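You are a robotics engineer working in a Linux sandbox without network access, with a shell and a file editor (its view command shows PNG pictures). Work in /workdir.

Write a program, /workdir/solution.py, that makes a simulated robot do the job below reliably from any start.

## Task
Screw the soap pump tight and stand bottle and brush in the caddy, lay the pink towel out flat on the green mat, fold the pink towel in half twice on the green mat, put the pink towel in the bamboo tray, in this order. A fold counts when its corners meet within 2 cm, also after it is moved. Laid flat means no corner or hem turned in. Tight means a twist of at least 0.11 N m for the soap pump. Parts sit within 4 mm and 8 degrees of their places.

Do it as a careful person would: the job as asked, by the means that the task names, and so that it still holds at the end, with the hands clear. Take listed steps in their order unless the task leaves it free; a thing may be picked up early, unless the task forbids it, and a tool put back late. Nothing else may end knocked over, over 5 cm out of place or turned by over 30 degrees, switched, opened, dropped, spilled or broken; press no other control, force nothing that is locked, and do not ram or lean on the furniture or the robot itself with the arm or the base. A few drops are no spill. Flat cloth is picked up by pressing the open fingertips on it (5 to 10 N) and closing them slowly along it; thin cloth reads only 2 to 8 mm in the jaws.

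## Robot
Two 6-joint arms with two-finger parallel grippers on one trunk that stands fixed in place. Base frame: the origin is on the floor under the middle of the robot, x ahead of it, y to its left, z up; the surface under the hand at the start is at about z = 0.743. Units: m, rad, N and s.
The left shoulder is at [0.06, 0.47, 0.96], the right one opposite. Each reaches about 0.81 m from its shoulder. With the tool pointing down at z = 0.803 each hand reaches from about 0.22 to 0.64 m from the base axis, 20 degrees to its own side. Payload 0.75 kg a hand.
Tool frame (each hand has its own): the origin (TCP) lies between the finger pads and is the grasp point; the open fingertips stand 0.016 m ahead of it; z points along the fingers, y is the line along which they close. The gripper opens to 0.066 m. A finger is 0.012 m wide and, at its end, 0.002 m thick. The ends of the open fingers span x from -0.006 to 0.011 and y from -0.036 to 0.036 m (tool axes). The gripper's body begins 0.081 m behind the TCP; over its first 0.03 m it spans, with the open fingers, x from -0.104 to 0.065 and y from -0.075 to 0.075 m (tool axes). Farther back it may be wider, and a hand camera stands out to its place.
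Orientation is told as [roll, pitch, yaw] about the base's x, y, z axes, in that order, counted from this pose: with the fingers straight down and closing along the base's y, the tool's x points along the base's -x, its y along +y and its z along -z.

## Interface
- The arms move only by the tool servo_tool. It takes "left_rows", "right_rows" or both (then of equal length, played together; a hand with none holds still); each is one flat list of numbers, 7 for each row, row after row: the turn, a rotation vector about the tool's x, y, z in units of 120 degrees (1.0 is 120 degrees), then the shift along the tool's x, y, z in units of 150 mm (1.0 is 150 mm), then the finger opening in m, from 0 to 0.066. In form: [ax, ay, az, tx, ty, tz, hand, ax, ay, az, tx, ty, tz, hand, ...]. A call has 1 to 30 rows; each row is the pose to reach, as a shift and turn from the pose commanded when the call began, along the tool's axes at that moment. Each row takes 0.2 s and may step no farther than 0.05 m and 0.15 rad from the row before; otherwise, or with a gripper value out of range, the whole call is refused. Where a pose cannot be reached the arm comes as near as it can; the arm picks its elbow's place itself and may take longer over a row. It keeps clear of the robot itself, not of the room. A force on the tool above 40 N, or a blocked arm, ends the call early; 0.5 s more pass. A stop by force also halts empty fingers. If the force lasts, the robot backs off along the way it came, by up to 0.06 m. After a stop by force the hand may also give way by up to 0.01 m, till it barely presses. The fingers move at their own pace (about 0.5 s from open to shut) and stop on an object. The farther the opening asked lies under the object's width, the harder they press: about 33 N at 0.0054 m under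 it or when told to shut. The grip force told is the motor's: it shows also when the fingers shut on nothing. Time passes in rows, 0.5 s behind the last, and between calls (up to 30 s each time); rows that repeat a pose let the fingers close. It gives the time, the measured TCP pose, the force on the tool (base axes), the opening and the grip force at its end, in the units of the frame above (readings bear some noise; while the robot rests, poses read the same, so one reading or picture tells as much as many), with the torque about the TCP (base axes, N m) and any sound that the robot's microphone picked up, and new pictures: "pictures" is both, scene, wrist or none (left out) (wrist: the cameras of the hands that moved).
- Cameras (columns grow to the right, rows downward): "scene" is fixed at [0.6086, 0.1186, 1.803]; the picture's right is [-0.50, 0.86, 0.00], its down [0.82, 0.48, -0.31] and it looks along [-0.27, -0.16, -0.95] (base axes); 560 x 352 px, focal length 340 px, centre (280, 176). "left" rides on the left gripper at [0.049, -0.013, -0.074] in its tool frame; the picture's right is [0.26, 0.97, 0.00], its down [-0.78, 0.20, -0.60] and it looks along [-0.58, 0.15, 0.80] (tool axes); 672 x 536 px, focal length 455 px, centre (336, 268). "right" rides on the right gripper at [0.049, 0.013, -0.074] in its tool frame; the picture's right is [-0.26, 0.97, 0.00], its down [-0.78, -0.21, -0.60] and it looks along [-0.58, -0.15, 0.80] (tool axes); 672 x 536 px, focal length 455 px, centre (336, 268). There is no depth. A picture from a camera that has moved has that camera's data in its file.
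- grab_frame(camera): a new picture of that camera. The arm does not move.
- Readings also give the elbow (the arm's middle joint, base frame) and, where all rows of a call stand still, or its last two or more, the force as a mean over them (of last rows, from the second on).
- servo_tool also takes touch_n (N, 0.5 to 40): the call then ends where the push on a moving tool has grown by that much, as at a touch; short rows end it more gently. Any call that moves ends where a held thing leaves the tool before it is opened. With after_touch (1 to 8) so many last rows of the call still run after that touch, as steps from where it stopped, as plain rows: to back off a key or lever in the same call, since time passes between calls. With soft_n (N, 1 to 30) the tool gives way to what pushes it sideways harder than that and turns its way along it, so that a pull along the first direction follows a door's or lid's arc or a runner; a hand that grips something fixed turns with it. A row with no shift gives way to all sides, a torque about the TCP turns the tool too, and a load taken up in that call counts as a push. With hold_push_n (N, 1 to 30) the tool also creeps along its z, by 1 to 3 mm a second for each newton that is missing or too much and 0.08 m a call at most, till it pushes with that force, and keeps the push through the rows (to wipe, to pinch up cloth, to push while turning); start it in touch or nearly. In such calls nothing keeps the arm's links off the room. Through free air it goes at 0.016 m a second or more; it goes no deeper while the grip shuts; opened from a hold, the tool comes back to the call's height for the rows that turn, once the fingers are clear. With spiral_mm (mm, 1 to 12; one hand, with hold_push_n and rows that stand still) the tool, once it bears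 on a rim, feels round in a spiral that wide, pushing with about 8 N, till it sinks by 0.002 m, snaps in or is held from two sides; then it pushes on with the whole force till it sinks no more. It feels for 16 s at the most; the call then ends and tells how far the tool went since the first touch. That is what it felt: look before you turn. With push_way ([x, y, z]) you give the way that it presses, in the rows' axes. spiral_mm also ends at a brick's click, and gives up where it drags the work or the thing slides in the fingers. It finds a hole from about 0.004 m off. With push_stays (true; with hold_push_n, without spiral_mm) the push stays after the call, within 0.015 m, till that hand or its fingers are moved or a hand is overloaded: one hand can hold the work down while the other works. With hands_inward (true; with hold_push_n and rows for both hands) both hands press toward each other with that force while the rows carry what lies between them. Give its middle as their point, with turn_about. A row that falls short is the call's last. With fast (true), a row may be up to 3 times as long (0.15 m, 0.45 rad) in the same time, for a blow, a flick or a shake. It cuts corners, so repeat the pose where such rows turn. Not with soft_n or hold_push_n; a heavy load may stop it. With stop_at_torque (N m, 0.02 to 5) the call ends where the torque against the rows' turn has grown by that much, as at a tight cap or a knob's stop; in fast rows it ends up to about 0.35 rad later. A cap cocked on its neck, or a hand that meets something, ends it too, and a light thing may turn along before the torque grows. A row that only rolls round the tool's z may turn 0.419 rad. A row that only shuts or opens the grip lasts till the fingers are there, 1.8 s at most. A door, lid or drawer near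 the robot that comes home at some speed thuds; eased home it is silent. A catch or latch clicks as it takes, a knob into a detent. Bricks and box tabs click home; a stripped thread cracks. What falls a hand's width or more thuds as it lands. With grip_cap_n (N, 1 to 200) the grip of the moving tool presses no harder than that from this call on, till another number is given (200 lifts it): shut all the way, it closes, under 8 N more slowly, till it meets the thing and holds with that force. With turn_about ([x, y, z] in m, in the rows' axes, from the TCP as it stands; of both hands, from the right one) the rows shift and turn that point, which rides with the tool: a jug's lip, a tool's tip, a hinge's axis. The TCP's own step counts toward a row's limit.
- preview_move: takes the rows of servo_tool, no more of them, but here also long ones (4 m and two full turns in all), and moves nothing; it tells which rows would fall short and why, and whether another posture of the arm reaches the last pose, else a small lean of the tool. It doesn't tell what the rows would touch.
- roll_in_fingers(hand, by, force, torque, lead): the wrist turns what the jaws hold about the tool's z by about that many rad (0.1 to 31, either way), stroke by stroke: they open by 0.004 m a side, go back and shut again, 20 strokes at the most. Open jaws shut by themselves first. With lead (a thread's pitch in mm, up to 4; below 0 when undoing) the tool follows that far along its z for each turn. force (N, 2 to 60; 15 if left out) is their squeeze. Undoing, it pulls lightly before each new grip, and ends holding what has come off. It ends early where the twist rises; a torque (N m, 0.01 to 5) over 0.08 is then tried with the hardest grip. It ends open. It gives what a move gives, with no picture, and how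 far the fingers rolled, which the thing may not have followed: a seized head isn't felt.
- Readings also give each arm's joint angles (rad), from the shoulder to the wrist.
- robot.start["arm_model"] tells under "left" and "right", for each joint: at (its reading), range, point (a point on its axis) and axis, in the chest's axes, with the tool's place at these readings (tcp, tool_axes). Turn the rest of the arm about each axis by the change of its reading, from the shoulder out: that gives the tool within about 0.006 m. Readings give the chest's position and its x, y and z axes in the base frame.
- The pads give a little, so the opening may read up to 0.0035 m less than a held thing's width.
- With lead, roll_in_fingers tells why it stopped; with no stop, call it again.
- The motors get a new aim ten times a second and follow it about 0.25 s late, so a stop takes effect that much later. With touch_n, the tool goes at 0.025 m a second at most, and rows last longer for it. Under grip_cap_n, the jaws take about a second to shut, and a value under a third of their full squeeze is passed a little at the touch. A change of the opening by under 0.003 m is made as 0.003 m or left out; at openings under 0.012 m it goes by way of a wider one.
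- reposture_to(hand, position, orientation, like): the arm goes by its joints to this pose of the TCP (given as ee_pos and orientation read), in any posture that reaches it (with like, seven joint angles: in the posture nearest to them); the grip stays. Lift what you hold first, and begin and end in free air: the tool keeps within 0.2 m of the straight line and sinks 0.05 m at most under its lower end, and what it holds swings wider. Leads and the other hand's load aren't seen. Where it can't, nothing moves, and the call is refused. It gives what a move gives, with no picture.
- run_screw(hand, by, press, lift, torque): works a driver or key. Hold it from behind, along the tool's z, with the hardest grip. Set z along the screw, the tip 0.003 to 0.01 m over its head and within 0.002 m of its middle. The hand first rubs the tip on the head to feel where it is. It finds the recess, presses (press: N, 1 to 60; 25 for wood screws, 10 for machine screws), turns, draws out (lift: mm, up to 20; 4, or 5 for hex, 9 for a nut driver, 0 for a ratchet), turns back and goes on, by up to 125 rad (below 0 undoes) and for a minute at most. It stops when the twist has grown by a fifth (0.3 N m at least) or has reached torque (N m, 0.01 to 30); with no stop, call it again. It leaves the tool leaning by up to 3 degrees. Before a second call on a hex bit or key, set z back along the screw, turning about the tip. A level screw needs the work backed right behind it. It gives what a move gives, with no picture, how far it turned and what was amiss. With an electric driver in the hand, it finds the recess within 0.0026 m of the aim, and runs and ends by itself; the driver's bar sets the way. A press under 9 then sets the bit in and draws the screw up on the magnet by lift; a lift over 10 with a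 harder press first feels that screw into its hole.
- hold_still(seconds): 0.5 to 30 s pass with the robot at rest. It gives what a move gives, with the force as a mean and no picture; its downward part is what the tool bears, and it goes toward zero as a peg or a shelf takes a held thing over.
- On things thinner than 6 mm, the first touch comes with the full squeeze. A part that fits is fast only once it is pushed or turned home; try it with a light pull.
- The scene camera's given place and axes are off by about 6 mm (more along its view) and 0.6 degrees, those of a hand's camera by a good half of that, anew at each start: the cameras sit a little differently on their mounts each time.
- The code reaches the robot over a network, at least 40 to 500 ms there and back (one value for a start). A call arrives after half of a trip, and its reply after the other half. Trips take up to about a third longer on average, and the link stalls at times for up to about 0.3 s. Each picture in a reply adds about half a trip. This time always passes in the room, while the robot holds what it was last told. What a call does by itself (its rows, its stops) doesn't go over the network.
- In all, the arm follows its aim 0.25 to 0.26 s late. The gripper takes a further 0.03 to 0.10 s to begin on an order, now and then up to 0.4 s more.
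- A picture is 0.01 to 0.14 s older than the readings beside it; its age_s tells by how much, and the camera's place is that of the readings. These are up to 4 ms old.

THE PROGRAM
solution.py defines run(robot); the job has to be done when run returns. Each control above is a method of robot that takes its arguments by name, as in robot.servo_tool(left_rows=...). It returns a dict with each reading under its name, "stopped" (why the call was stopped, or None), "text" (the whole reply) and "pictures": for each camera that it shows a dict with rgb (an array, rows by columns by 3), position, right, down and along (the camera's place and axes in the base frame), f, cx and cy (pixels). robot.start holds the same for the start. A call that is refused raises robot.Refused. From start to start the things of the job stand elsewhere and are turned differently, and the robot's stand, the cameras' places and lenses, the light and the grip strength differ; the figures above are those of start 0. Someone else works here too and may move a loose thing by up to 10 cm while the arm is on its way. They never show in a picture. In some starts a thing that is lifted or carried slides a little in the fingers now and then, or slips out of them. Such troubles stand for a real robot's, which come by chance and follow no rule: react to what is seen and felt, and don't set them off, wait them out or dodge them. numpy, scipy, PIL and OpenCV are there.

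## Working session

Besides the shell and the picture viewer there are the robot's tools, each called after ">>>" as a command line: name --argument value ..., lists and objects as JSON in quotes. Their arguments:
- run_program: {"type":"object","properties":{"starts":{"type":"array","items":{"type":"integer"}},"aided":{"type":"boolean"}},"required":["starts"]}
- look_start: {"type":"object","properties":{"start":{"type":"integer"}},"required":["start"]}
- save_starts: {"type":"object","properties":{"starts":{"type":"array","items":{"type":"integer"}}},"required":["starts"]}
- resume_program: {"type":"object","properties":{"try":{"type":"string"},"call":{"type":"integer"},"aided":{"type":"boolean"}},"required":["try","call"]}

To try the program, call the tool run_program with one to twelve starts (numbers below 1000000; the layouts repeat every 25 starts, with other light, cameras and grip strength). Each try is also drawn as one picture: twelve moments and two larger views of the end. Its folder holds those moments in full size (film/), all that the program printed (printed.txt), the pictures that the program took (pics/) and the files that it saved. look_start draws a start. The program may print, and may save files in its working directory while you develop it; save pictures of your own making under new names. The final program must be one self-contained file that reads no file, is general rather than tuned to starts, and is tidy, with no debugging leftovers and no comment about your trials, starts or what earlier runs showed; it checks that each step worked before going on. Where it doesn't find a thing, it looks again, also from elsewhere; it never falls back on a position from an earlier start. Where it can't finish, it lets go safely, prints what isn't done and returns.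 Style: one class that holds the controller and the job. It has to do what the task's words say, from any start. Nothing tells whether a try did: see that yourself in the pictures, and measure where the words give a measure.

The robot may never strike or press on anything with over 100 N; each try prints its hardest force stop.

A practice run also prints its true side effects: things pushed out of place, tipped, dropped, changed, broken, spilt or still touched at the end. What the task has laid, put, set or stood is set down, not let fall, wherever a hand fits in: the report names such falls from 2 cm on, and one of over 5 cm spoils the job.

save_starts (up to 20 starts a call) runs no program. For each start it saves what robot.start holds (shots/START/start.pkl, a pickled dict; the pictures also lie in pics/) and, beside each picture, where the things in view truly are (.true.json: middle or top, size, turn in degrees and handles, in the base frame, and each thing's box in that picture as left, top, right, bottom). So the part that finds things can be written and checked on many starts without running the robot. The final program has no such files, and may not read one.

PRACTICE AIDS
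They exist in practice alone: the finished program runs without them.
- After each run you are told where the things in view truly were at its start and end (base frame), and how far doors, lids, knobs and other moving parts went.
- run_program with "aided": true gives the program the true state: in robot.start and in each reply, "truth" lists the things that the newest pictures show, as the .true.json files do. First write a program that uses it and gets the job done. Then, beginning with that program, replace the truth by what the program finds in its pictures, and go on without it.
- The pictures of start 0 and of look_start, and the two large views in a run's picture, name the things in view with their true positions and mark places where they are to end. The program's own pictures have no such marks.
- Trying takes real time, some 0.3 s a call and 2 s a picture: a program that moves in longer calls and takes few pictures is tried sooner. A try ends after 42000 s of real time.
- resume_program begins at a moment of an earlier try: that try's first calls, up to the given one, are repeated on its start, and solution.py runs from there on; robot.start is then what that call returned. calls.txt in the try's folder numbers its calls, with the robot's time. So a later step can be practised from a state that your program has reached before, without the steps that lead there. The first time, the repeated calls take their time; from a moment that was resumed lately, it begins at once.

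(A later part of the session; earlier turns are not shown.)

>>> run_program --starts '[107,108,109,110,111,112,113,114,115,116,117,118]' --aided true

```text
start 107: the program ran to its end; ended at 568 s after 371 calls; force stops 0; side effects: guest towel is still touched; picture: runs/024_start107/film.png
truly, at the start (base frame, m): stone caddy middle [0.318, 0.373, 0.757], turned -94.0 degrees; soap bottle middle [0.557, 0.359, 0.794], turned -137.0 degrees; nail brush middle [0.5, 0.467, 0.773], turned -123.0 degrees; soap pump middle [0.278, 0.465, 0.753], turned -59.0 degrees; pink towel middle [0.621, -0.244, 0.769], its own corners [[0.607, -0.316, 0.743], [0.688, -0.258, 0.743], [0.65, -0.104, 0.743], [0.645, -0.299, 0.805]], 19% lying open; green mat top [0.38, 0.045, 0.743], turned -90.0 degrees; towel tray top [0.37, -0.345, 0.746], turned -90.0 degrees; bamboo tray middle [0.37, -0.345, 0.751], turned -90.0 degrees
truly, at the end (base frame, m): stone caddy middle [0.318, 0.373, 0.757], turned -94.0 degrees; soap bottle middle [0.557, 0.359, 0.794], turned -137.0 degrees; nail brush middle [0.5, 0.467, 0.773], turned -123.0 degrees; soap pump middle [0.278, 0.465, 0.753], turned -59.0 degrees; pink towel middle [0.401, 0.106, 1.235], its own corners [[0.403, 0.053, 1.329], [0.435, 0.074, 1.38], [0.403, 0.114, 1.022], [0.427, 0.134, 1.0]], 11% lying open; green mat top [0.38, 0.045, 0.743], turned -90.0 degrees; towel tray top [0.37, -0.345, 0.746], turned -90.0 degrees; bamboo tray middle [0.37, -0.345, 0.751], turned -90.0 degrees
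[207.2 r2210] FLAT 1.0
[231.0 r2393] MATCH 2 0 true gap {'left': [24.1, 3.7], 'right': [14.8, 12.2]} err 25.1 top err [[3.3, -1.1], [2.9, -1.9]]
[263.2 r2743] MATCH 2 1 true gap {'left': [18.1, 4.7], 'right': [23.0, 3.3]} err 23.6 top err [[1.7, -2.1], [5.2, 0.2]]
[293.0 r3012] MATCH 2 2 true gap {'left': [18.0, 1.7], 'right': [25.0, 0.3]} err 25.1 top err [[2.7, -0.4], [4.4, 1.4]]
[323.3 r3295] MATCH 2 3 true gap {'left': [13.0, 0.8], 'right': [20.0, -1.7]} err 20.0 top err [[3.9, 0.2], [4.3, 3.1]]
[355.1 r3635] MATCH 2 4 true gap {'left': [11.9, -4.2], 'right': [6.1, -6.9]} err 19.3 top err [[4.1, 5.0], [10.8, 1.7]]
[389.9 r4086] MATCH 4 0 true gap {'right': [17.0, -16.0]} err 23.3 top err [[-1.8, 3.9]]
[420.6 r4451] MATCH 4 1 true gap {'right': [12.0, 6.0]} err 13.4 top err [[-48.5, -7.7]]
[450.0 r4687] MATCH 4 2 true gap {'right': [-28.0, 19.0]} err 33.8 top err [[1.8, 5.8]]
[482.1 r5051] MATCH 4 3 true gap {'right': [-42.0, 14.0]} err 44.3 top err [[7.2, -10.2]]
[487.1 r5069] FOLD2 84.4 [[0, 0, 0], [10, -22, -1], [44, -72, -1], [-6, -34, 0]]
[487.1 r5069] RETRY spoilt
[517.2 r5275] RETRY the towel could not be moved
[567.6 r5620] TIMEUP

start 108: the program ran to its end; ended at 539 s after 352 calls; force stops 0; side effects: guest towel is still touched; picture: runs/024_start108/film.png
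truly, at the start (base frame, m): stone caddy middle [0.291, 0.32, 0.757], turned -91.0 degrees; soap bottle middle [0.432, 0.364, 0.794], turned 60.0 degrees; nail brush middle [0.235, 0.408, 0.773], turned -165.0 degrees; soap pump middle [0.649, 0.261, 0.753], turned 78.0 degrees; pink towel middle [0.618, -0.275, 0.768], its own corners [[0.625, -0.35, 0.743], [0.683, -0.265, 0.743], [0.605, -0.134, 0.743], [0.667, -0.306, 0.811]], 18% lying open; green mat top [0.38, -0.005, 0.743], turned -90.0 degrees; towel tray top [0.37, -0.395, 0.746], turned -90.0 degrees; bamboo tray middle [0.37, -0.395, 0.751], turned -90.0 degrees
truly, at the end (base frame, m): stone caddy middle [0.291, 0.32, 0.757], turned -91.0 degrees; soap bottle middle [0.432, 0.364, 0.794], turned 60.0 degrees; nail brush middle [0.235, 0.408, 0.773], turned -165.0 degrees; soap pump middle [0.649, 0.261, 0.753], turned 78.0 degrees; pink towel middle [0.38, -0.086, 1.276], its own corners [[0.368, -0.016, 1.056], [0.4, -0.199, 1.156], [0.368, -0.122, 1.431], [0.393, -0.165, 1.288]], 8% lying open; green mat top [0.38, -0.005, 0.743], turned -90.0 degrees; towel tray top [0.37, -0.396, 0.746], turned -90.0 degrees
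[205.3 r2110] FLAT 0.98
[229.5 r2311] MATCH 2 0 true gap {'left': [24.0, 2.8], 'right': [19.0, 6.1]} err 25.4 top err [[4.4, -1.8], [2.7, 0.1]]
[259.5 r2643] MATCH 2 1 true gap {'left': [18.0, 2.9], 'right': [25.1, -6.8]} err 25.5 top err [[3.4, -0.7], [1.9, 0.1]]
[288.4 r2938] MATCH 2 2 true gap {'left': [18.0, 3.9], 'right': [25.0, -2.8]} err 25.0 top err [[2.3, -1.7], [2.6, -0.7]]
[322.1 r3218] MATCH 2 3 true gap {'left': [14.1, 8.9], 'right': [30.0, -4.8]} err 30.2 top err [[4.6, -1.4], [2.9, 0.6]]
[351.3 r3482] MATCH 2 4 true gap {'left': [12.0, 5.9], 'right': [26.1, -15.8]} err 29.5 top err [[4.9, -0.9], [3.1, 2.7]]
[388.3 r3827] MATCH 4 0 true gap {'right': [13.6, 11.3]} err 17.7 top err [[0.1, 4.1]]
[412.4 r4214] MATCH 4 1 true gap {'right': [-20.6, 16.7]} err 26.5 top err [[9.7, -42.6]]
[435.6 r4490] MATCH 4 2 true gap {'right': [-10.7, 6.6]} err 12.5 top err [[4.8, -46.3]]
[466.5 r4797] MATCH 4 3 true gap {'right': [19.3, 4.4]} err 19.8 top err [[32.3, -33.6]]
[471.6 r4871] FOLD2 82.4 [[0, 0, 0], [-1, 70, -1], [18, 26, 36], [-8, 82, 63]]
[471.6 r4871] RETRY spoilt
[539.0 r5633] TIMEUP

start 109: the program ran to its end; ended at 509 s after 352 calls; force stops 0; side effects: guest towel is still touched; picture: runs/024_start109/film.png
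truly, at the start (base frame, m): stone caddy middle [0.294, 0.362, 0.757], turned -110.0 degrees; soap bottle middle [0.428, 0.371, 0.794], turned -100.0 degrees; nail brush middle [0.642, 0.382, 0.773], turned -155.0 degrees; soap pump middle [0.524, 0.304, 0.753], turned 122.0 degrees; pink towel middle [0.593, -0.275, 0.765], its own corners [[0.622, -0.346, 0.743], [0.662, -0.253, 0.743], [0.585, -0.125, 0.743], [0.643, -0.32, 0.799]], 21% lying open; green mat top [0.38, -0.005, 0.743], turned -90.0 degrees; towel tray top [0.37, -0.395, 0.746], turned -90.0 degrees; teal t-shirt middle [0.437, 0.72, 0.742], its own corners (two of the hem, then the upper outer ends) [[0.205, 0.553, 0.742], [0.205, 0.886, 0.742], [0.551, 0.972, 0.743], [0.551, 0.467, 0.743]], the middle of its top edge [0.639, 0.72, 0.742], 100% lying open; bamboo tray middle [0.37, -0.395, 0.751], turned -90.0 degrees
truly, at the end (base frame, m): stone caddy middle [0.294, 0.362, 0.757], turned -110.0 degrees; soap bottle middle [0.428, 0.371, 0.794], turned -100.0 degrees; nail brush middle [0.642, 0.382, 0.773], turned -155.0 degrees; soap pump middle [0.524, 0.304, 0.753], turned 122.0 degrees; pink towel middle [0.382, 0.087, 1.241], its own corners [[0.416, 0.047, 1.091], [0.336, 0.047, 0.998], [0.338, 0.108, 1.266], [0.362, 0.123, 1.435]], 10% lying open; green mat top [0.38, -0.005, 0.743], turned -90.0 degrees; towel tray top [0.37, -0.395, 0.746], turned -90.0 degrees
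[138.0 r1480] FLAT 0.99
[160.2 r1666] MATCH 2 0 true gap {'left': [12.0, 4.1], 'right': [10.0, 0.9]} err 13.8 top err [[0.5, 0.6], [1.8, 1.0]]
[183.4 r1914] MATCH 2 1 true gap {'left': [-24.1, 8.7], 'right': [-14.0, 2.2]} err 24.2 top err [[5.2, -2.6], [-0.8, 0.9]]
[207.0 r2155] MATCH 2 2 true gap {'left': [-29.1, 8.7], 'right': [-30.9, 6.3]} err 32.0 top err [[6.6, -1.9], [-0.3, -0.3]]
[230.4 r2444] MATCH 2 3 true gap {'left': [-29.1, 5.7], 'right': [-20.0, 0.2]} err 29.5 top err [[5.8, -0.9], [-5.7, 0.5]]
[254.0 r2708] MATCH 2 4 true gap {'left': [-38.1, 6.6], 'right': [26.9, -8.3]} err 38.3 top err [[4.8, 0.8], [19.8, -3.7]]
[286.0 r3008] MATCH 4 0 true gap {'right': [-12.0, 58.0]} err 59.2 top err [[20.9, 54.0]]
[307.7 r3208] MATCH 4 1 true gap {'right': [26.5, -13.0]} err 29.5 top err [[-16.7, -28.8]]
[326.6 r3450] MATCH 4 2 true gap {'right': [13.5, 8.0]} err 15.7 top err [[1.2, -35.3]]
[346.1 r3782] MATCH 4 3 true gap {'right': [6.5, 11.0]} err 12.8 top err [[14.3, -40.5]]
[351.1 r3798] FOLD2 37.0 [[0, 0, 0], [18, -10, 15], [37, -1, 24], [3, 4, 43]]
[383.8 r4246] MOVED 59.2 [[0, 0, 0], [28, -11, 15], [59, -5, 16], [10, 3, 29]]
[383.8 r4246] RETRY spoilt
[416.0 r4556] RETRY the towel slipped from the fingers
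[508.9 r5640] TIMEUP

start 110: the program ran to its end; ended at 545 s after 342 calls; force stops 0; side effects: none; picture: runs/024_start110/film.png
truly, at the start (base frame, m): stone caddy middle [0.296, 0.337, 0.757], turned -92.0 degrees; soap bottle middle [0.631, 0.277, 0.794], turned -26.0 degrees; nail brush middle [0.258, 0.416, 0.773], turned -39.0 degrees; soap pump middle [0.398, 0.43, 0.753], turned -7.0 degrees; pink towel middle [0.569, -0.306, 0.768], its own corners [[0.572, -0.383, 0.743], [0.639, -0.308, 0.743], [0.582, -0.166, 0.743], [0.482, -0.275, 0.816]], 19% lying open; green mat top [0.38, -0.005, 0.743], turned -90.0 degrees; towel tray top [0.37, -0.395, 0.746], turned -90.0 degrees; bamboo tray middle [0.37, -0.395, 0.751], turned -90.0 degrees
truly, at the end (base frame, m): stone caddy middle [0.296, 0.337, 0.757], turned -92.0 degrees; soap bottle middle [0.631, 0.277, 0.794], turned -26.0 degrees; nail brush middle [0.258, 0.416, 0.773], turned -39.0 degrees; soap pump middle [0.398, 0.43, 0.753], turned -7.0 degrees; pink towel middle [0.401, -0.018, 0.747], its own corners [[0.272, -0.239, 0.746], [0.532, -0.226, 0.746], [0.55, 0.198, 0.746], [0.256, 0.198, 0.747]], 93% lying open; green mat top [0.38, -0.005, 0.743], turned -90.0 degrees; towel tray top [0.37, -0.397, 0.746], turned -91.0 degrees; bamboo tray middle [0.37, -0.397, 0.751], turned -91.0 degrees
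[138.8 r1421] FLAT 0.99
[163.8 r1652] MATCH 2 0 true gap {'left': [17.9, -3.4], 'right': [6.9, 5.2]} err 23.0 top err [[5.3, 2.8], [5.3, -4.1]]
[193.7 r1985] MATCH 2 1 true gap {'left': [-16.1, -3.6], 'right': [5.9, 6.1]} err 21.7 top err [[6.3, 0.3], [4.7, -4.5]]
[224.1 r2358] MATCH 2 2 true gap {'left': [-34.9, 2.8], 'right': [3.0, -0.9]} err 35.9 top err [[6.3, 3.5], [5.6, -3.6]]
[254.3 r2687] MATCH 2 3 true gap {'left': [-33.3, -13.2], 'right': [0.1, -5.0]} err 41.2 top err [[8.9, 3.9], [6.2, -4.2]]
[281.4 r2969] MATCH 2 4 true gap {'left': [-14.5, -20.7], 'right': [2.0, -2.0]} err 34.8 top err [[2.4, 2.7], [3.0, -6.0]]
[316.7 r3217] MATCH 4 0 true gap {'right': [100.5, 30.0]} err 104.9 top err [[94.7, 49.0]]
[316.7 r3217] RETRY too far off
[356.5 r3592] RETRY the towel slipped from the fingers
[544.9 r5608] TIMEUP

start 111: the program ran to its end; ended at 532 s after 355 calls; force stops 0; side effects: guest towel is still touched; picture: runs/024_start111/film.png
truly, at the start (base frame, m): stone caddy middle [0.281, 0.33, 0.757], turned -104.0 degrees; soap bottle middle [0.437, 0.315, 0.794], turned 53.0 degrees; nail brush middle [0.52, 0.417, 0.773], turned 18.0 degrees; soap pump middle [0.413, 0.43, 0.761], turned -62.0 degrees; pink towel middle [0.642, -0.252, 0.767], its own corners [[0.628, -0.326, 0.743], [0.708, -0.266, 0.743], [0.676, -0.115, 0.743], [0.691, -0.308, 0.796]], 19% lying open; green mat top [0.38, -0.005, 0.743], turned -90.0 degrees; towel tray top [0.37, -0.395, 0.746], turned -90.0 degrees; bamboo tray middle [0.37, -0.395, 0.751], turned -90.0 degrees
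truly, at the end (base frame, m): stone caddy middle [0.281, 0.33, 0.757], turned -104.0 degrees; soap bottle middle [0.437, 0.315, 0.794], turned 53.0 degrees; nail brush middle [0.52, 0.417, 0.773], turned 18.0 degrees; soap pump middle [0.413, 0.43, 0.761], turned -62.0 degrees; pink towel middle [0.367, 0.086, 1.343], its own corners [[0.368, 0.13, 1.433], [0.332, 0.102, 1.469], [0.334, 0.098, 1.133], [0.381, 0.093, 1.125]], 13% lying open; green mat top [0.38, -0.005, 0.743], turned -90.0 degrees; towel tray top [0.37, -0.395, 0.746], turned -90.0 degrees; bamboo tray middle [0.37, -0.395, 0.751], turned -90.0 degrees
[157.6 r1598] FLAT 0.98
[182.4 r1817] MATCH 2 0 true gap {'left': [16.9, -4.2], 'right': [3.0, 4.0]} err 22.8 top err [[2.0, -2.9], [1.5, 1.2]]
[210.8 r2170] MATCH 2 1 true gap {'left': [18.9, -7.2], 'right': [2.9, 6.0]} err 26.3 top err [[1.8, -3.2], [1.8, 1.3]]
[237.7 r2496] MATCH 2 2 true gap {'left': [9.9, -10.1], 'right': [7.9, 10.1]} err 23.3 top err [[3.8, -4.8], [2.0, 1.8]]
[266.8 r2798] MATCH 2 3 true gap {'left': [-27.0, 0.3], 'right': [9.9, 8.1]} err 29.0 top err [[3.5, -2.7], [1.9, 3.1]]
[297.3 r3069] MATCH 2 4 true gap {'left': [3.0, -2.0], 'right': [7.8, 17.1]} err 20.6 top err [[-13.6, 3.5], [2.5, 4.9]]
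[331.8 r3309] MATCH 4 0 true gap {'right': [6.5, 0.0]} err 6.5 top err [[0.1, 4.1]]
[354.6 r3584] MATCH 4 1 true gap {'right': [-18.5, -10.0]} err 21.0 top err [[6.2, 4.1]]
[380.4 r4045] MATCH 4 2 true gap {'right': [-19.0, -18.0]} err 26.2 top err [[3.0, 3.0]]
[404.5 r4410] MATCH 4 3 true gap {'right': [-15.0, -24.0]} err 28.3 top err [[4.5, 4.0]]
[409.5 r4425] FOLD2 55.2 [[0, 0, 0], [-11, -1, -1], [-8, -10, -2], [-51, -21, 0]]
[409.5 r4425] RETRY spoilt
[531.3 r5606] TIMEUP

start 112: the program ran to its end; ended at 557 s after 319 calls; force stops 0; side effects: guest towel is still touched; picture: runs/024_start112/film.png
truly, at the start (base frame, m): stone caddy middle [0.285, 0.321, 0.757], turned -86.0 degrees; soap bottle middle [0.639, 0.296, 0.794], turned -23.0 degrees; nail brush middle [0.465, 0.352, 0.773], turned -86.0 degrees; soap pump middle [0.282, 0.431, 0.753], turned 84.0 degrees; pink towel middle [0.681, -0.224, 0.767], its own corners [[0.696, -0.299, 0.743], [0.748, -0.215, 0.743], [0.68, -0.087, 0.743], [0.667, -0.284, 0.807]], 19% lying open; green mat top [0.38, -0.005, 0.743], turned -90.0 degrees; towel tray top [0.37, -0.395, 0.746], turned -90.0 degrees; bamboo tray middle [0.37, -0.395, 0.751], turned -90.0 degrees
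truly, at the end (base frame, m): stone caddy middle [0.285, 0.321, 0.757], turned -86.0 degrees; soap bottle middle [0.639, 0.296, 0.794], turned -23.0 degrees; nail brush middle [0.465, 0.352, 0.773], turned -86.0 degrees; soap pump middle [0.282, 0.431, 0.753], turned 84.0 degrees; pink towel middle [0.364, 0.13, 1.302], its own corners [[0.393, 0.08, 1.296], [0.436, 0.104, 1.363], [0.338, 0.113, 1.111], [0.322, 0.118, 1.098]], 10% lying open; green mat top [0.38, -0.005, 0.743], turned -90.0 degrees; towel tray top [0.37, -0.395, 0.746], turned -90.0 degrees; bamboo tray middle [0.37, -0.395, 0.751], turned -90.0 degrees
[174.8 r1959] FLAT 0.99
[203.1 r2207] MATCH 2 0 true gap {'left': [12.0, 4.1], 'right': [11.0, -0.1]} err 13.8 top err [[-2.5, -3.1], [2.6, 1.5]]
[232.8 r2521] MATCH 2 1 true gap {'left': [-0.0, 4.0], 'right': [3.1, 7.0]} err 9.5 top err [[-0.9, -8.1], [2.5, 4.6]]
[262.7 r2802] MATCH 2 2 true gap {'left': [-8.1, 6.9], 'right': [8.0, 3.9]} err 10.0 top err [[-1.1, -8.1], [2.6, 0.7]]
[292.5 r3060] MATCH 2 3 true gap {'left': [-8.1, 9.9], 'right': [7.1, 5.9]} err 10.6 top err [[-2.0, -8.8], [2.9, 2.2]]
[321.9 r3319] MATCH 2 4 true gap {'left': [-0.1, 6.0], 'right': [7.1, 5.9]} err 10.6 top err [[-3.5, -6.0], [2.9, 2.3]]
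[360.5 r3637] MATCH 4 0 true gap {'right': [15.5, -25.0]} err 29.4 top err [[1.6, -0.3]]
[385.3 r3941] MATCH 4 1 true gap {'right': [-0.5, -3.0]} err 3.0 top err [[1.5, 3.0]]
[411.9 r4335] MATCH 4 2 true gap {'right': [-1.5, -13.0]} err 13.1 top err [[1.4, 4.1]]
[438.0 r4588] MATCH 4 3 true gap {'right': [4.0, -21.0]} err 21.4 top err [[1.3, 5.3]]
[443.8 r4602] FOLD2 57.9 [[0, 0, 0], [32, -3, 17], [15, -2, 21], [-25, 7, 4]]
[443.8 r4602] RETRY spoilt
[503.8 r5127] RETRY the towel slipped from the fingers
[556.8 r5612] TIMEUP

start 113: the program ran to its end; ended at 544 s after 257 calls; force stops 0; side effects: guest towel is still touched; picture: runs/024_start113/film.png
truly, at the start (base frame, m): stone caddy middle [0.299, 0.344, 0.757], turned -98.0 degrees; soap bottle middle [0.508, 0.331, 0.794], turned -138.0 degrees; nail brush middle [0.358, 0.471, 0.773], turned -120.0 degrees; soap pump middle [0.426, 0.366, 0.753], turned -118.0 degrees; pink towel middle [0.607, -0.299, 0.767], its own corners [[0.617, -0.376, 0.743], [0.676, -0.296, 0.743], [0.623, -0.164, 0.743], [0.613, -0.357, 0.795]], 19% lying open; green mat top [0.38, -0.005, 0.743], turned -90.0 degrees; towel tray top [0.37, -0.395, 0.746], turned -90.0 degrees; bamboo tray middle [0.37, -0.395, 0.751], turned -90.0 degrees
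truly, at the end (base frame, m): stone caddy middle [0.299, 0.344, 0.757], turned -98.0 degrees; soap bottle middle [0.508, 0.331, 0.794], turned -138.0 degrees; nail brush middle [0.358, 0.471, 0.773], turned -120.0 degrees; soap pump middle [0.426, 0.366, 0.753], turned -118.0 degrees; pink towel middle [0.338, -0.025, 0.751], its own corners [[0.268, 0.135, 0.748], [0.278, 0.133, 0.785], [0.314, -0.207, 0.78], [0.295, -0.199, 0.746]], 45% lying open; green mat top [0.38, -0.005, 0.743], turned -90.0 degrees; towel tray top [0.37, -0.395, 0.746], turned -90.0 degrees; bamboo tray middle [0.37, -0.395, 0.751], turned -90.0 degrees
[371.8 r3990] FLAT 0.98
[404.4 r4309] MATCH 2 0 true gap {'left': [12.0, 1.4], 'right': [7.0, 0.8]} err 15.3 top err [[-1.5, -1.0], [-1.0, -0.3]]
[445.1 r4646] MATCH 2 1 true gap {'left': [8.9, 4.3], 'right': [11.6, -13.4]} err 16.2 top err [[-2.0, -0.0], [-0.5, 0.1]]
[484.8 r5118] MATCH 2 2 true gap {'left': [13.1, -1.6], 'right': [11.7, -8.4]} err 18.1 top err [[-3.6, -1.0], [0.3, -2.7]]
[525.5 r5548] MATCH 2 3 true gap {'left': [9.9, 4.3], 'right': [14.6, -13.5]} err 18.5 top err [[-3.7, 1.7], [-1.2, -3.0]]
[542.4 r5645] TIMEUP

start 114: the program ran to its end; ended at 542 s after 315 calls; force stops 0; side effects: guest towel is still touched; picture: runs/024_start114/film.png
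truly, at the start (base frame, m): stone caddy middle [0.34, 0.373, 0.757], turned -91.0 degrees; soap bottle middle [0.708, 0.3, 0.794], turned -145.0 degrees; nail brush middle [0.279, 0.479, 0.773], turned -62.0 degrees; soap pump middle [0.469, 0.407, 0.753], turned -52.0 degrees; pink towel middle [0.63, -0.245, 0.768], its own corners [[0.637, -0.324, 0.743], [0.69, -0.237, 0.743], [0.624, -0.107, 0.744], [0.676, -0.242, 0.811]], 18% lying open; green mat top [0.43, 0.045, 0.743], turned -90.0 degrees; towel tray top [0.42, -0.345, 0.746], turned -90.0 degrees; bamboo tray middle [0.42, -0.345, 0.751], turned -90.0 degrees
truly, at the end (base frame, m): stone caddy middle [0.34, 0.373, 0.757], turned -91.0 degrees; soap bottle middle [0.708, 0.3, 0.794], turned -145.0 degrees; nail brush middle [0.279, 0.479, 0.773], turned -62.0 degrees; pink towel middle [0.367, 0.133, 1.244], its own corners [[0.426, 0.086, 1.319], [0.421, 0.089, 1.38], [0.369, 0.133, 1.035], [0.347, 0.182, 1.007]], 12% lying open; green mat top [0.43, 0.045, 0.743], turned -90.0 degrees; towel tray top [0.426, -0.359, 0.746], turned -95.0 degrees
[231.6 r2538] FLAT 0.99
[260.0 r2758] MATCH 2 0 true gap {'left': [22.0, 7.0], 'right': [15.0, 8.0]} err 22.4 top err [[0.7, 1.8], [2.3, -2.2]]
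[292.8 r3084] MATCH 2 1 true gap {'left': [-24.0, 9.0], 'right': [-5.0, 5.0]} err 24.1 top err [[3.1, 1.8], [-0.9, 0.5]]
[327.4 r3429] MATCH 2 2 true gap {'left': [-20.0, 10.0], 'right': [-31.0, 10.0]} err 33.2 top err [[0.2, -1.6], [-2.2, -2.3]]
[358.9 r3818] MATCH 2 3 true gap {'left': [-21.0, 12.0], 'right': [-14.0, 2.0]} err 21.0 top err [[0.4, -2.1], [-5.1, -0.7]]
[392.0 r4281] MATCH 2 4 true gap {'left': [-20.0, 8.0], 'right': [-17.0, -1.0]} err 20.2 top err [[-0.6, -0.3], [-3.7, -0.9]]
[430.5 r4530] MATCH 4 0 true gap {'right': [22.2, 28.0]} err 35.7 top err [[19.1, 72.1]]
[460.9 r4850] MATCH 4 1 true gap {'right': [-15.7, -13.4]} err 20.7 top err [[2.4, 57.4]]
[488.9 r5240] MATCH 4 2 true gap {'right': [-68.5, -18.6]} err 71.0 top err [[-1.9, 58.5]]
[488.9 r5240] RETRY too far off
[540.7 r5604] TIMEUP

start 115: the program ran to its end; ended at 562 s after 373 calls; force stops 1, the hardest at 60 N; side effects: guest towel is still touched; picture: runs/024_start115/film.png
truly, at the start (base frame, m): stone caddy middle [0.314, 0.31, 0.757], turned -91.0 degrees; soap bottle middle [0.529, 0.332, 0.794], turned -32.0 degrees; nail brush middle [0.412, 0.398, 0.773], turned -82.0 degrees; soap pump middle [0.426, 0.317, 0.753], turned 54.0 degrees; pink towel middle [0.634, -0.312, 0.767], its own corners [[0.642, -0.395, 0.743], [0.7, -0.311, 0.743], [0.638, -0.162, 0.743], [0.681, -0.355, 0.808]], 19% lying open; green mat top [0.38, -0.005, 0.743], turned -90.0 degrees; towel tray top [0.37, -0.395, 0.746], turned -90.0 degrees; bamboo tray middle [0.37, -0.395, 0.751], turned -90.0 degrees
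truly, at the end (base frame, m): stone caddy middle [0.314, 0.31, 0.757], turned -91.0 degrees; soap bottle middle [0.529, 0.332, 0.794], turned -32.0 degrees; nail brush middle [0.412, 0.398, 0.773], turned -82.0 degrees; soap pump middle [0.426, 0.317, 0.753], turned 54.0 degrees; pink towel middle [0.374, -0.016, 0.762], its own corners [[0.348, -0.231, 0.752], [0.36, -0.225, 0.782], [0.363, 0.184, 0.822], [0.335, 0.188, 0.752]], 30% lying open; green mat top [0.38, -0.005, 0.743], turned -90.0 degrees; towel tray top [0.37, -0.396, 0.746], turned -90.0 degrees; bamboo tray middle [0.37, -0.396, 0.751], turned -90.0 degrees
[148.2 r1585] FLAT 0.98
[171.2 r1820] MATCH 2 0 true gap {'left': [5.9, 7.0], 'right': [11.0, 0.9]} err 11.4 top err [[3.2, -0.0], [1.5, 0.6]]
[194.7 r2062] MATCH 2 1 true gap {'left': [-15.1, 6.9], 'right': [-10.0, 1.1]} err 15.6 top err [[3.7, -0.6], [-1.2, 0.6]]
[218.8 r2337] MATCH 2 2 true gap {'left': [-0.1, 8.0], 'right': [-23.0, 6.2]} err 24.4 top err [[2.1, -1.4], [0.4, -0.6]]
[243.3 r2554] MATCH 2 3 true gap {'left': [-1.1, 9.0], 'right': [-9.0, 2.1]} err 9.9 top err [[2.1, -3.7], [-5.0, -0.3]]
[267.5 r2802] MATCH 2 4 true gap {'left': [-5.1, 10.0], 'right': [-61.0, -4.5]} err 61.1 top err [[1.0, -3.8], [-0.2, 0.6]]
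[300.9 r3042] MATCH 4 0 true gap {'right': [16.4, -31.1]} err 35.1 top err [[-4.6, 5.7]]
[321.9 r3290] MATCH 4 1 true gap {'right': [-6.6, 10.1]} err 12.1 top err [[-4.4, 7.7]]
[341.8 r3541] MATCH 4 2 true gap {'right': [1.3, 2.6]} err 2.9 top err [[-5.4, 1.1]]
[346.6 r3557] FOLD2 94.0 [[0, 0, 0], [-67, 66, 19], [-25, 55, 9], [-37, 14, 43]]
[346.6 r3557] RETRY spoilt
[525.7 r5381] FLAT 0.98
[548.6 r5512] MATCH 2 0 true gap {'left': [20.9, 11.2], 'right': [25.1, 4.7]} err 25.9 top err [[2.1, -1.3], [-4.0, 1.5]]
[561.7 r5617] TIMEUP

start 116: the program ran to its end; ended at 543 s after 296 calls; force stops 0; side effects: guest towel is still touched; picture: runs/024_start116/film.png
truly, at the start (base frame, m): stone caddy middle [0.307, 0.307, 0.757], turned 81.0 degrees; soap bottle middle [0.473, 0.308, 0.794], turned -139.0 degrees; nail brush middle [0.44, 0.415, 0.773], turned 90.0 degrees; soap pump middle [0.333, 0.4, 0.753], turned -29.0 degrees; pink towel middle [0.633, -0.321, 0.767], its own corners [[0.627, -0.395, 0.743], [0.703, -0.323, 0.743], [0.657, -0.184, 0.743], [0.689, -0.374, 0.798]], 19% lying open; green mat top [0.38, -0.005, 0.743], turned -90.0 degrees; towel tray top [0.37, -0.395, 0.746], turned -90.0 degrees; bamboo tray middle [0.37, -0.395, 0.751], turned -90.0 degrees
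truly, at the end (base frame, m): stone caddy middle [0.307, 0.307, 0.757], turned 81.0 degrees; nail brush middle [0.44, 0.415, 0.773], turned 90.0 degrees; pink towel middle [0.458, -0.038, 0.754], its own corners [[0.489, -0.298, 0.776], [0.286, -0.119, 0.751], [0.518, 0.231, 0.766], [0.406, 0.003, 0.746]], 47% lying open; green mat top [0.38, -0.005, 0.743], turned -90.0 degrees; towel tray top [0.37, -0.395, 0.746], turned -90.0 degrees; bamboo tray middle [0.37, -0.395, 0.751], turned -90.0 degrees
[167.4 r1911] FLAT 0.96
[194.3 r2098] MATCH 2 0 true gap {'left': [21.7, 11.6], 'right': [25.2, 6.3]} err 26.5 top err [[-8.8, 3.5], [-3.9, -3.6]]
[225.8 r2464] MATCH 2 1 true gap {'left': [-25.3, 12.3], 'right': [-1.7, 10.1]} err 25.4 top err [[-0.4, 2.4], [-3.5, -3.1]]
[259.7 r2836] MATCH 2 2 true gap {'left': [-40.2, 5.9], 'right': [-11.8, 7.3]} err 40.5 top err [[0.8, 3.4], [-4.7, -1.3]]
[295.8 r3210] MATCH 2 3 true gap {'left': [-44.1, 1.8], 'right': [-24.0, 0.7]} err 45.0 top err [[-0.3, 5.5], [-7.3, -2.2]]
[330.4 r3567] MATCH 2 4 true gap {'left': [-27.2, 8.3], 'right': [-16.0, -0.6]} err 27.4 top err [[-7.4, 1.8], [-9.4, -4.9]]
[369.3 r3911] MATCH 4 0 true gap {'right': [113.0, 90.5]} err 144.8 top err [[225.9, 147.8]]
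[369.3 r3911] RETRY too far off
[419.5 r4400] RETRY the towel slipped from the fingers
[542.7 r5603] TIMEUP

start 117: the program ran to its end; ended at 564 s after 333 calls; force stops 0; side effects: guest towel is still touched; picture: runs/024_start117/film.png
truly, at the start (base frame, m): stone caddy middle [0.285, 0.326, 0.757], turned -92.0 degrees; soap bottle middle [0.431, 0.406, 0.794], turned 30.0 degrees; nail brush middle [0.274, 0.441, 0.773], turned 152.0 degrees; soap pump middle [0.542, 0.303, 0.753], turned 37.0 degrees; pink towel middle [0.683, -0.228, 0.766], its own corners [[0.681, -0.305, 0.743], [0.757, -0.234, 0.743], [0.709, -0.09, 0.743], [0.727, -0.267, 0.814]], 20% lying open; green mat top [0.38, -0.005, 0.743], turned -90.0 degrees; towel tray top [0.37, -0.395, 0.746], turned -90.0 degrees; bamboo tray middle [0.37, -0.395, 0.751], turned -90.0 degrees
truly, at the end (base frame, m): stone caddy middle [0.285, 0.326, 0.757], turned -92.0 degrees; soap bottle middle [0.431, 0.406, 0.794], turned 30.0 degrees; nail brush middle [0.274, 0.441, 0.773], turned 152.0 degrees; soap pump middle [0.542, 0.303, 0.753], turned 37.0 degrees; pink towel middle [0.416, 0.001, 0.75], its own corners [[0.414, 0.196, 0.761], [0.375, 0.235, 0.75], [0.247, -0.179, 0.746], [0.501, -0.222, 0.753]], 66% lying open; green mat top [0.38, -0.005, 0.743], turned -90.0 degrees; bamboo tray middle [0.37, -0.395, 0.751], turned -90.0 degrees
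[166.4 r1789] FLAT 0.97
[192.0 r1968] MATCH 2 0 true gap {'left': [9.0, 5.9], 'right': [15.0, -1.9]} err 15.0 top err [[-6.5, -2.4], [-3.7, -2.0]]
[225.4 r2394] MATCH 2 1 true gap {'left': [-20.3, -33.8], 'right': [13.0, -1.9]} err 49.2 top err [[-7.7, -3.3], [-3.0, -0.0]]
[256.7 r2784] MATCH 2 2 true gap {'left': [-27.3, -39.8], 'right': [3.1, -13.0]} err 57.7 top err [[-6.3, -4.3], [-3.3, -1.6]]
[288.4 r3153] MATCH 2 3 true gap {'left': [-53.1, -18.6], 'right': [2.1, -9.0]} err 60.8 top err [[-21.5, 13.7], [-2.2, -3.3]]
[320.1 r3504] RETRY the towel's corner is not where it should be
[524.6 r5392] RETRY the towel does not come to lie flat
[564.0 r5607] TIMEUP

start 118: the program ran to its end; ended at 565 s after 372 calls; force stops 0; side effects: guest towel is still touched; picture: runs/024_start118/film.png
truly, at the start (base frame, m): stone caddy middle [0.345, 0.356, 0.757], turned -90.0 degrees; soap bottle middle [0.676, 0.25, 0.794], turned 120.0 degrees; nail brush middle [0.333, 0.453, 0.773], turned -26.0 degrees; soap pump middle [0.52, 0.427, 0.753], turned -47.0 degrees; pink towel middle [0.667, -0.233, 0.768], its own corners [[0.648, -0.311, 0.743], [0.733, -0.251, 0.743], [0.711, -0.102, 0.743], [0.715, -0.249, 0.802]], 18% lying open; green mat top [0.43, 0.045, 0.743], turned -90.0 degrees; towel tray top [0.42, -0.345, 0.746], turned -90.0 degrees; bamboo tray middle [0.42, -0.345, 0.751], turned -90.0 degrees
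truly, at the end (base frame, m): stone caddy middle [0.345, 0.356, 0.757], turned -90.0 degrees; soap bottle middle [0.676, 0.25, 0.794], turned 120.0 degrees; nail brush middle [0.333, 0.453, 0.773], turned -26.0 degrees; soap pump middle [0.52, 0.427, 0.753], turned -47.0 degrees; pink towel middle [0.408, -0.348, 0.765], its own corners [[0.462, -0.368, 0.769], [0.482, -0.414, 0.818], [0.478, -0.395, 0.758], [0.478, -0.405, 0.779]], 23% lying open; green mat top [0.43, 0.045, 0.743], turned -90.0 degrees; towel tray top [0.42, -0.345, 0.746], turned -90.0 degrees; bamboo tray middle [0.42, -0.345, 0.751], turned -90.0 degrees; teal t-shirt middle [0.487, 0.77, 0.742], its own corners (two of the hem, then the upper outer ends) [[0.255, 0.603, 0.742], [0.255, 0.936, 0.742], [0.602, 1.022, 0.743], [0.601, 0.517, 0.743]], the middle of its top edge [0.689, 0.77, 0.742], 100% lying open
[182.8 r1965] FLAT 0.98
[207.1 r2166] MATCH 2 0 true gap {'left': [7.0, 1.1], 'right': [9.0, 3.9]} err 12.1 top err [[5.0, 1.1], [2.9, 0.1]]
[233.6 r2447] MATCH 2 1 true gap {'left': [8.0, 2.1], 'right': [2.1, 8.0]} err 12.0 top err [[5.9, -0.0], [5.2, 0.6]]
[259.3 r2687] MATCH 2 2 true gap {'left': [10.0, -0.9], 'right': [5.1, 4.9]} err 15.5 top err [[5.3, -1.1], [2.9, 3.6]]
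[285.4 r2925] MATCH 2 3 true gap {'left': [8.0, -1.9], 'right': [5.1, 8.9]} err 15.2 top err [[4.4, -0.8], [1.6, 1.0]]
[311.5 r3142] MATCH 2 4 true gap {'left': [6.1, -4.9], 'right': [10.1, 4.9]} err 17.0 top err [[4.7, -1.4], [13.6, 5.2]]
[346.9 r3395] MATCH 4 0 true gap {'right': [-10.0, 19.3]} err 21.7 top err [[1.0, 1.9]]
[370.2 r3653] MATCH 4 1 true gap {'right': [-8.4, 17.8]} err 19.7 top err [[1.3, 3.2]]
[392.3 r3953] MATCH 4 2 true gap {'right': [2.1, 16.6]} err 16.7 top err [[-0.5, 4.0]]
[414.6 r4277] MATCH 4 3 true gap {'right': [-14.3, 11.6]} err 18.4 top err [[-1.8, 2.4]]
[419.7 r4296] FOLD2 38.9 [[0, 0, 0], [10, -12, 18], [28, -27, 12], [6, -13, 40]]
[458.4 r4599] MOVED 38.6 [[0, 0, 0], [-5, -7, 9], [24, 1, 0], [-9, -19, 34]]
[494.7 r4942] MOVED 45.5 [[0, 0, 0], [-2, 6, 15], [33, 15, 8], [-10, 0, 49]]
[531.0 r5295] MOVED 50.8 [[0, 0, 0], [2, -1, 15], [38, 8, 10], [-12, -1, 48]]
[564.2 r5604] TIMEUP
```

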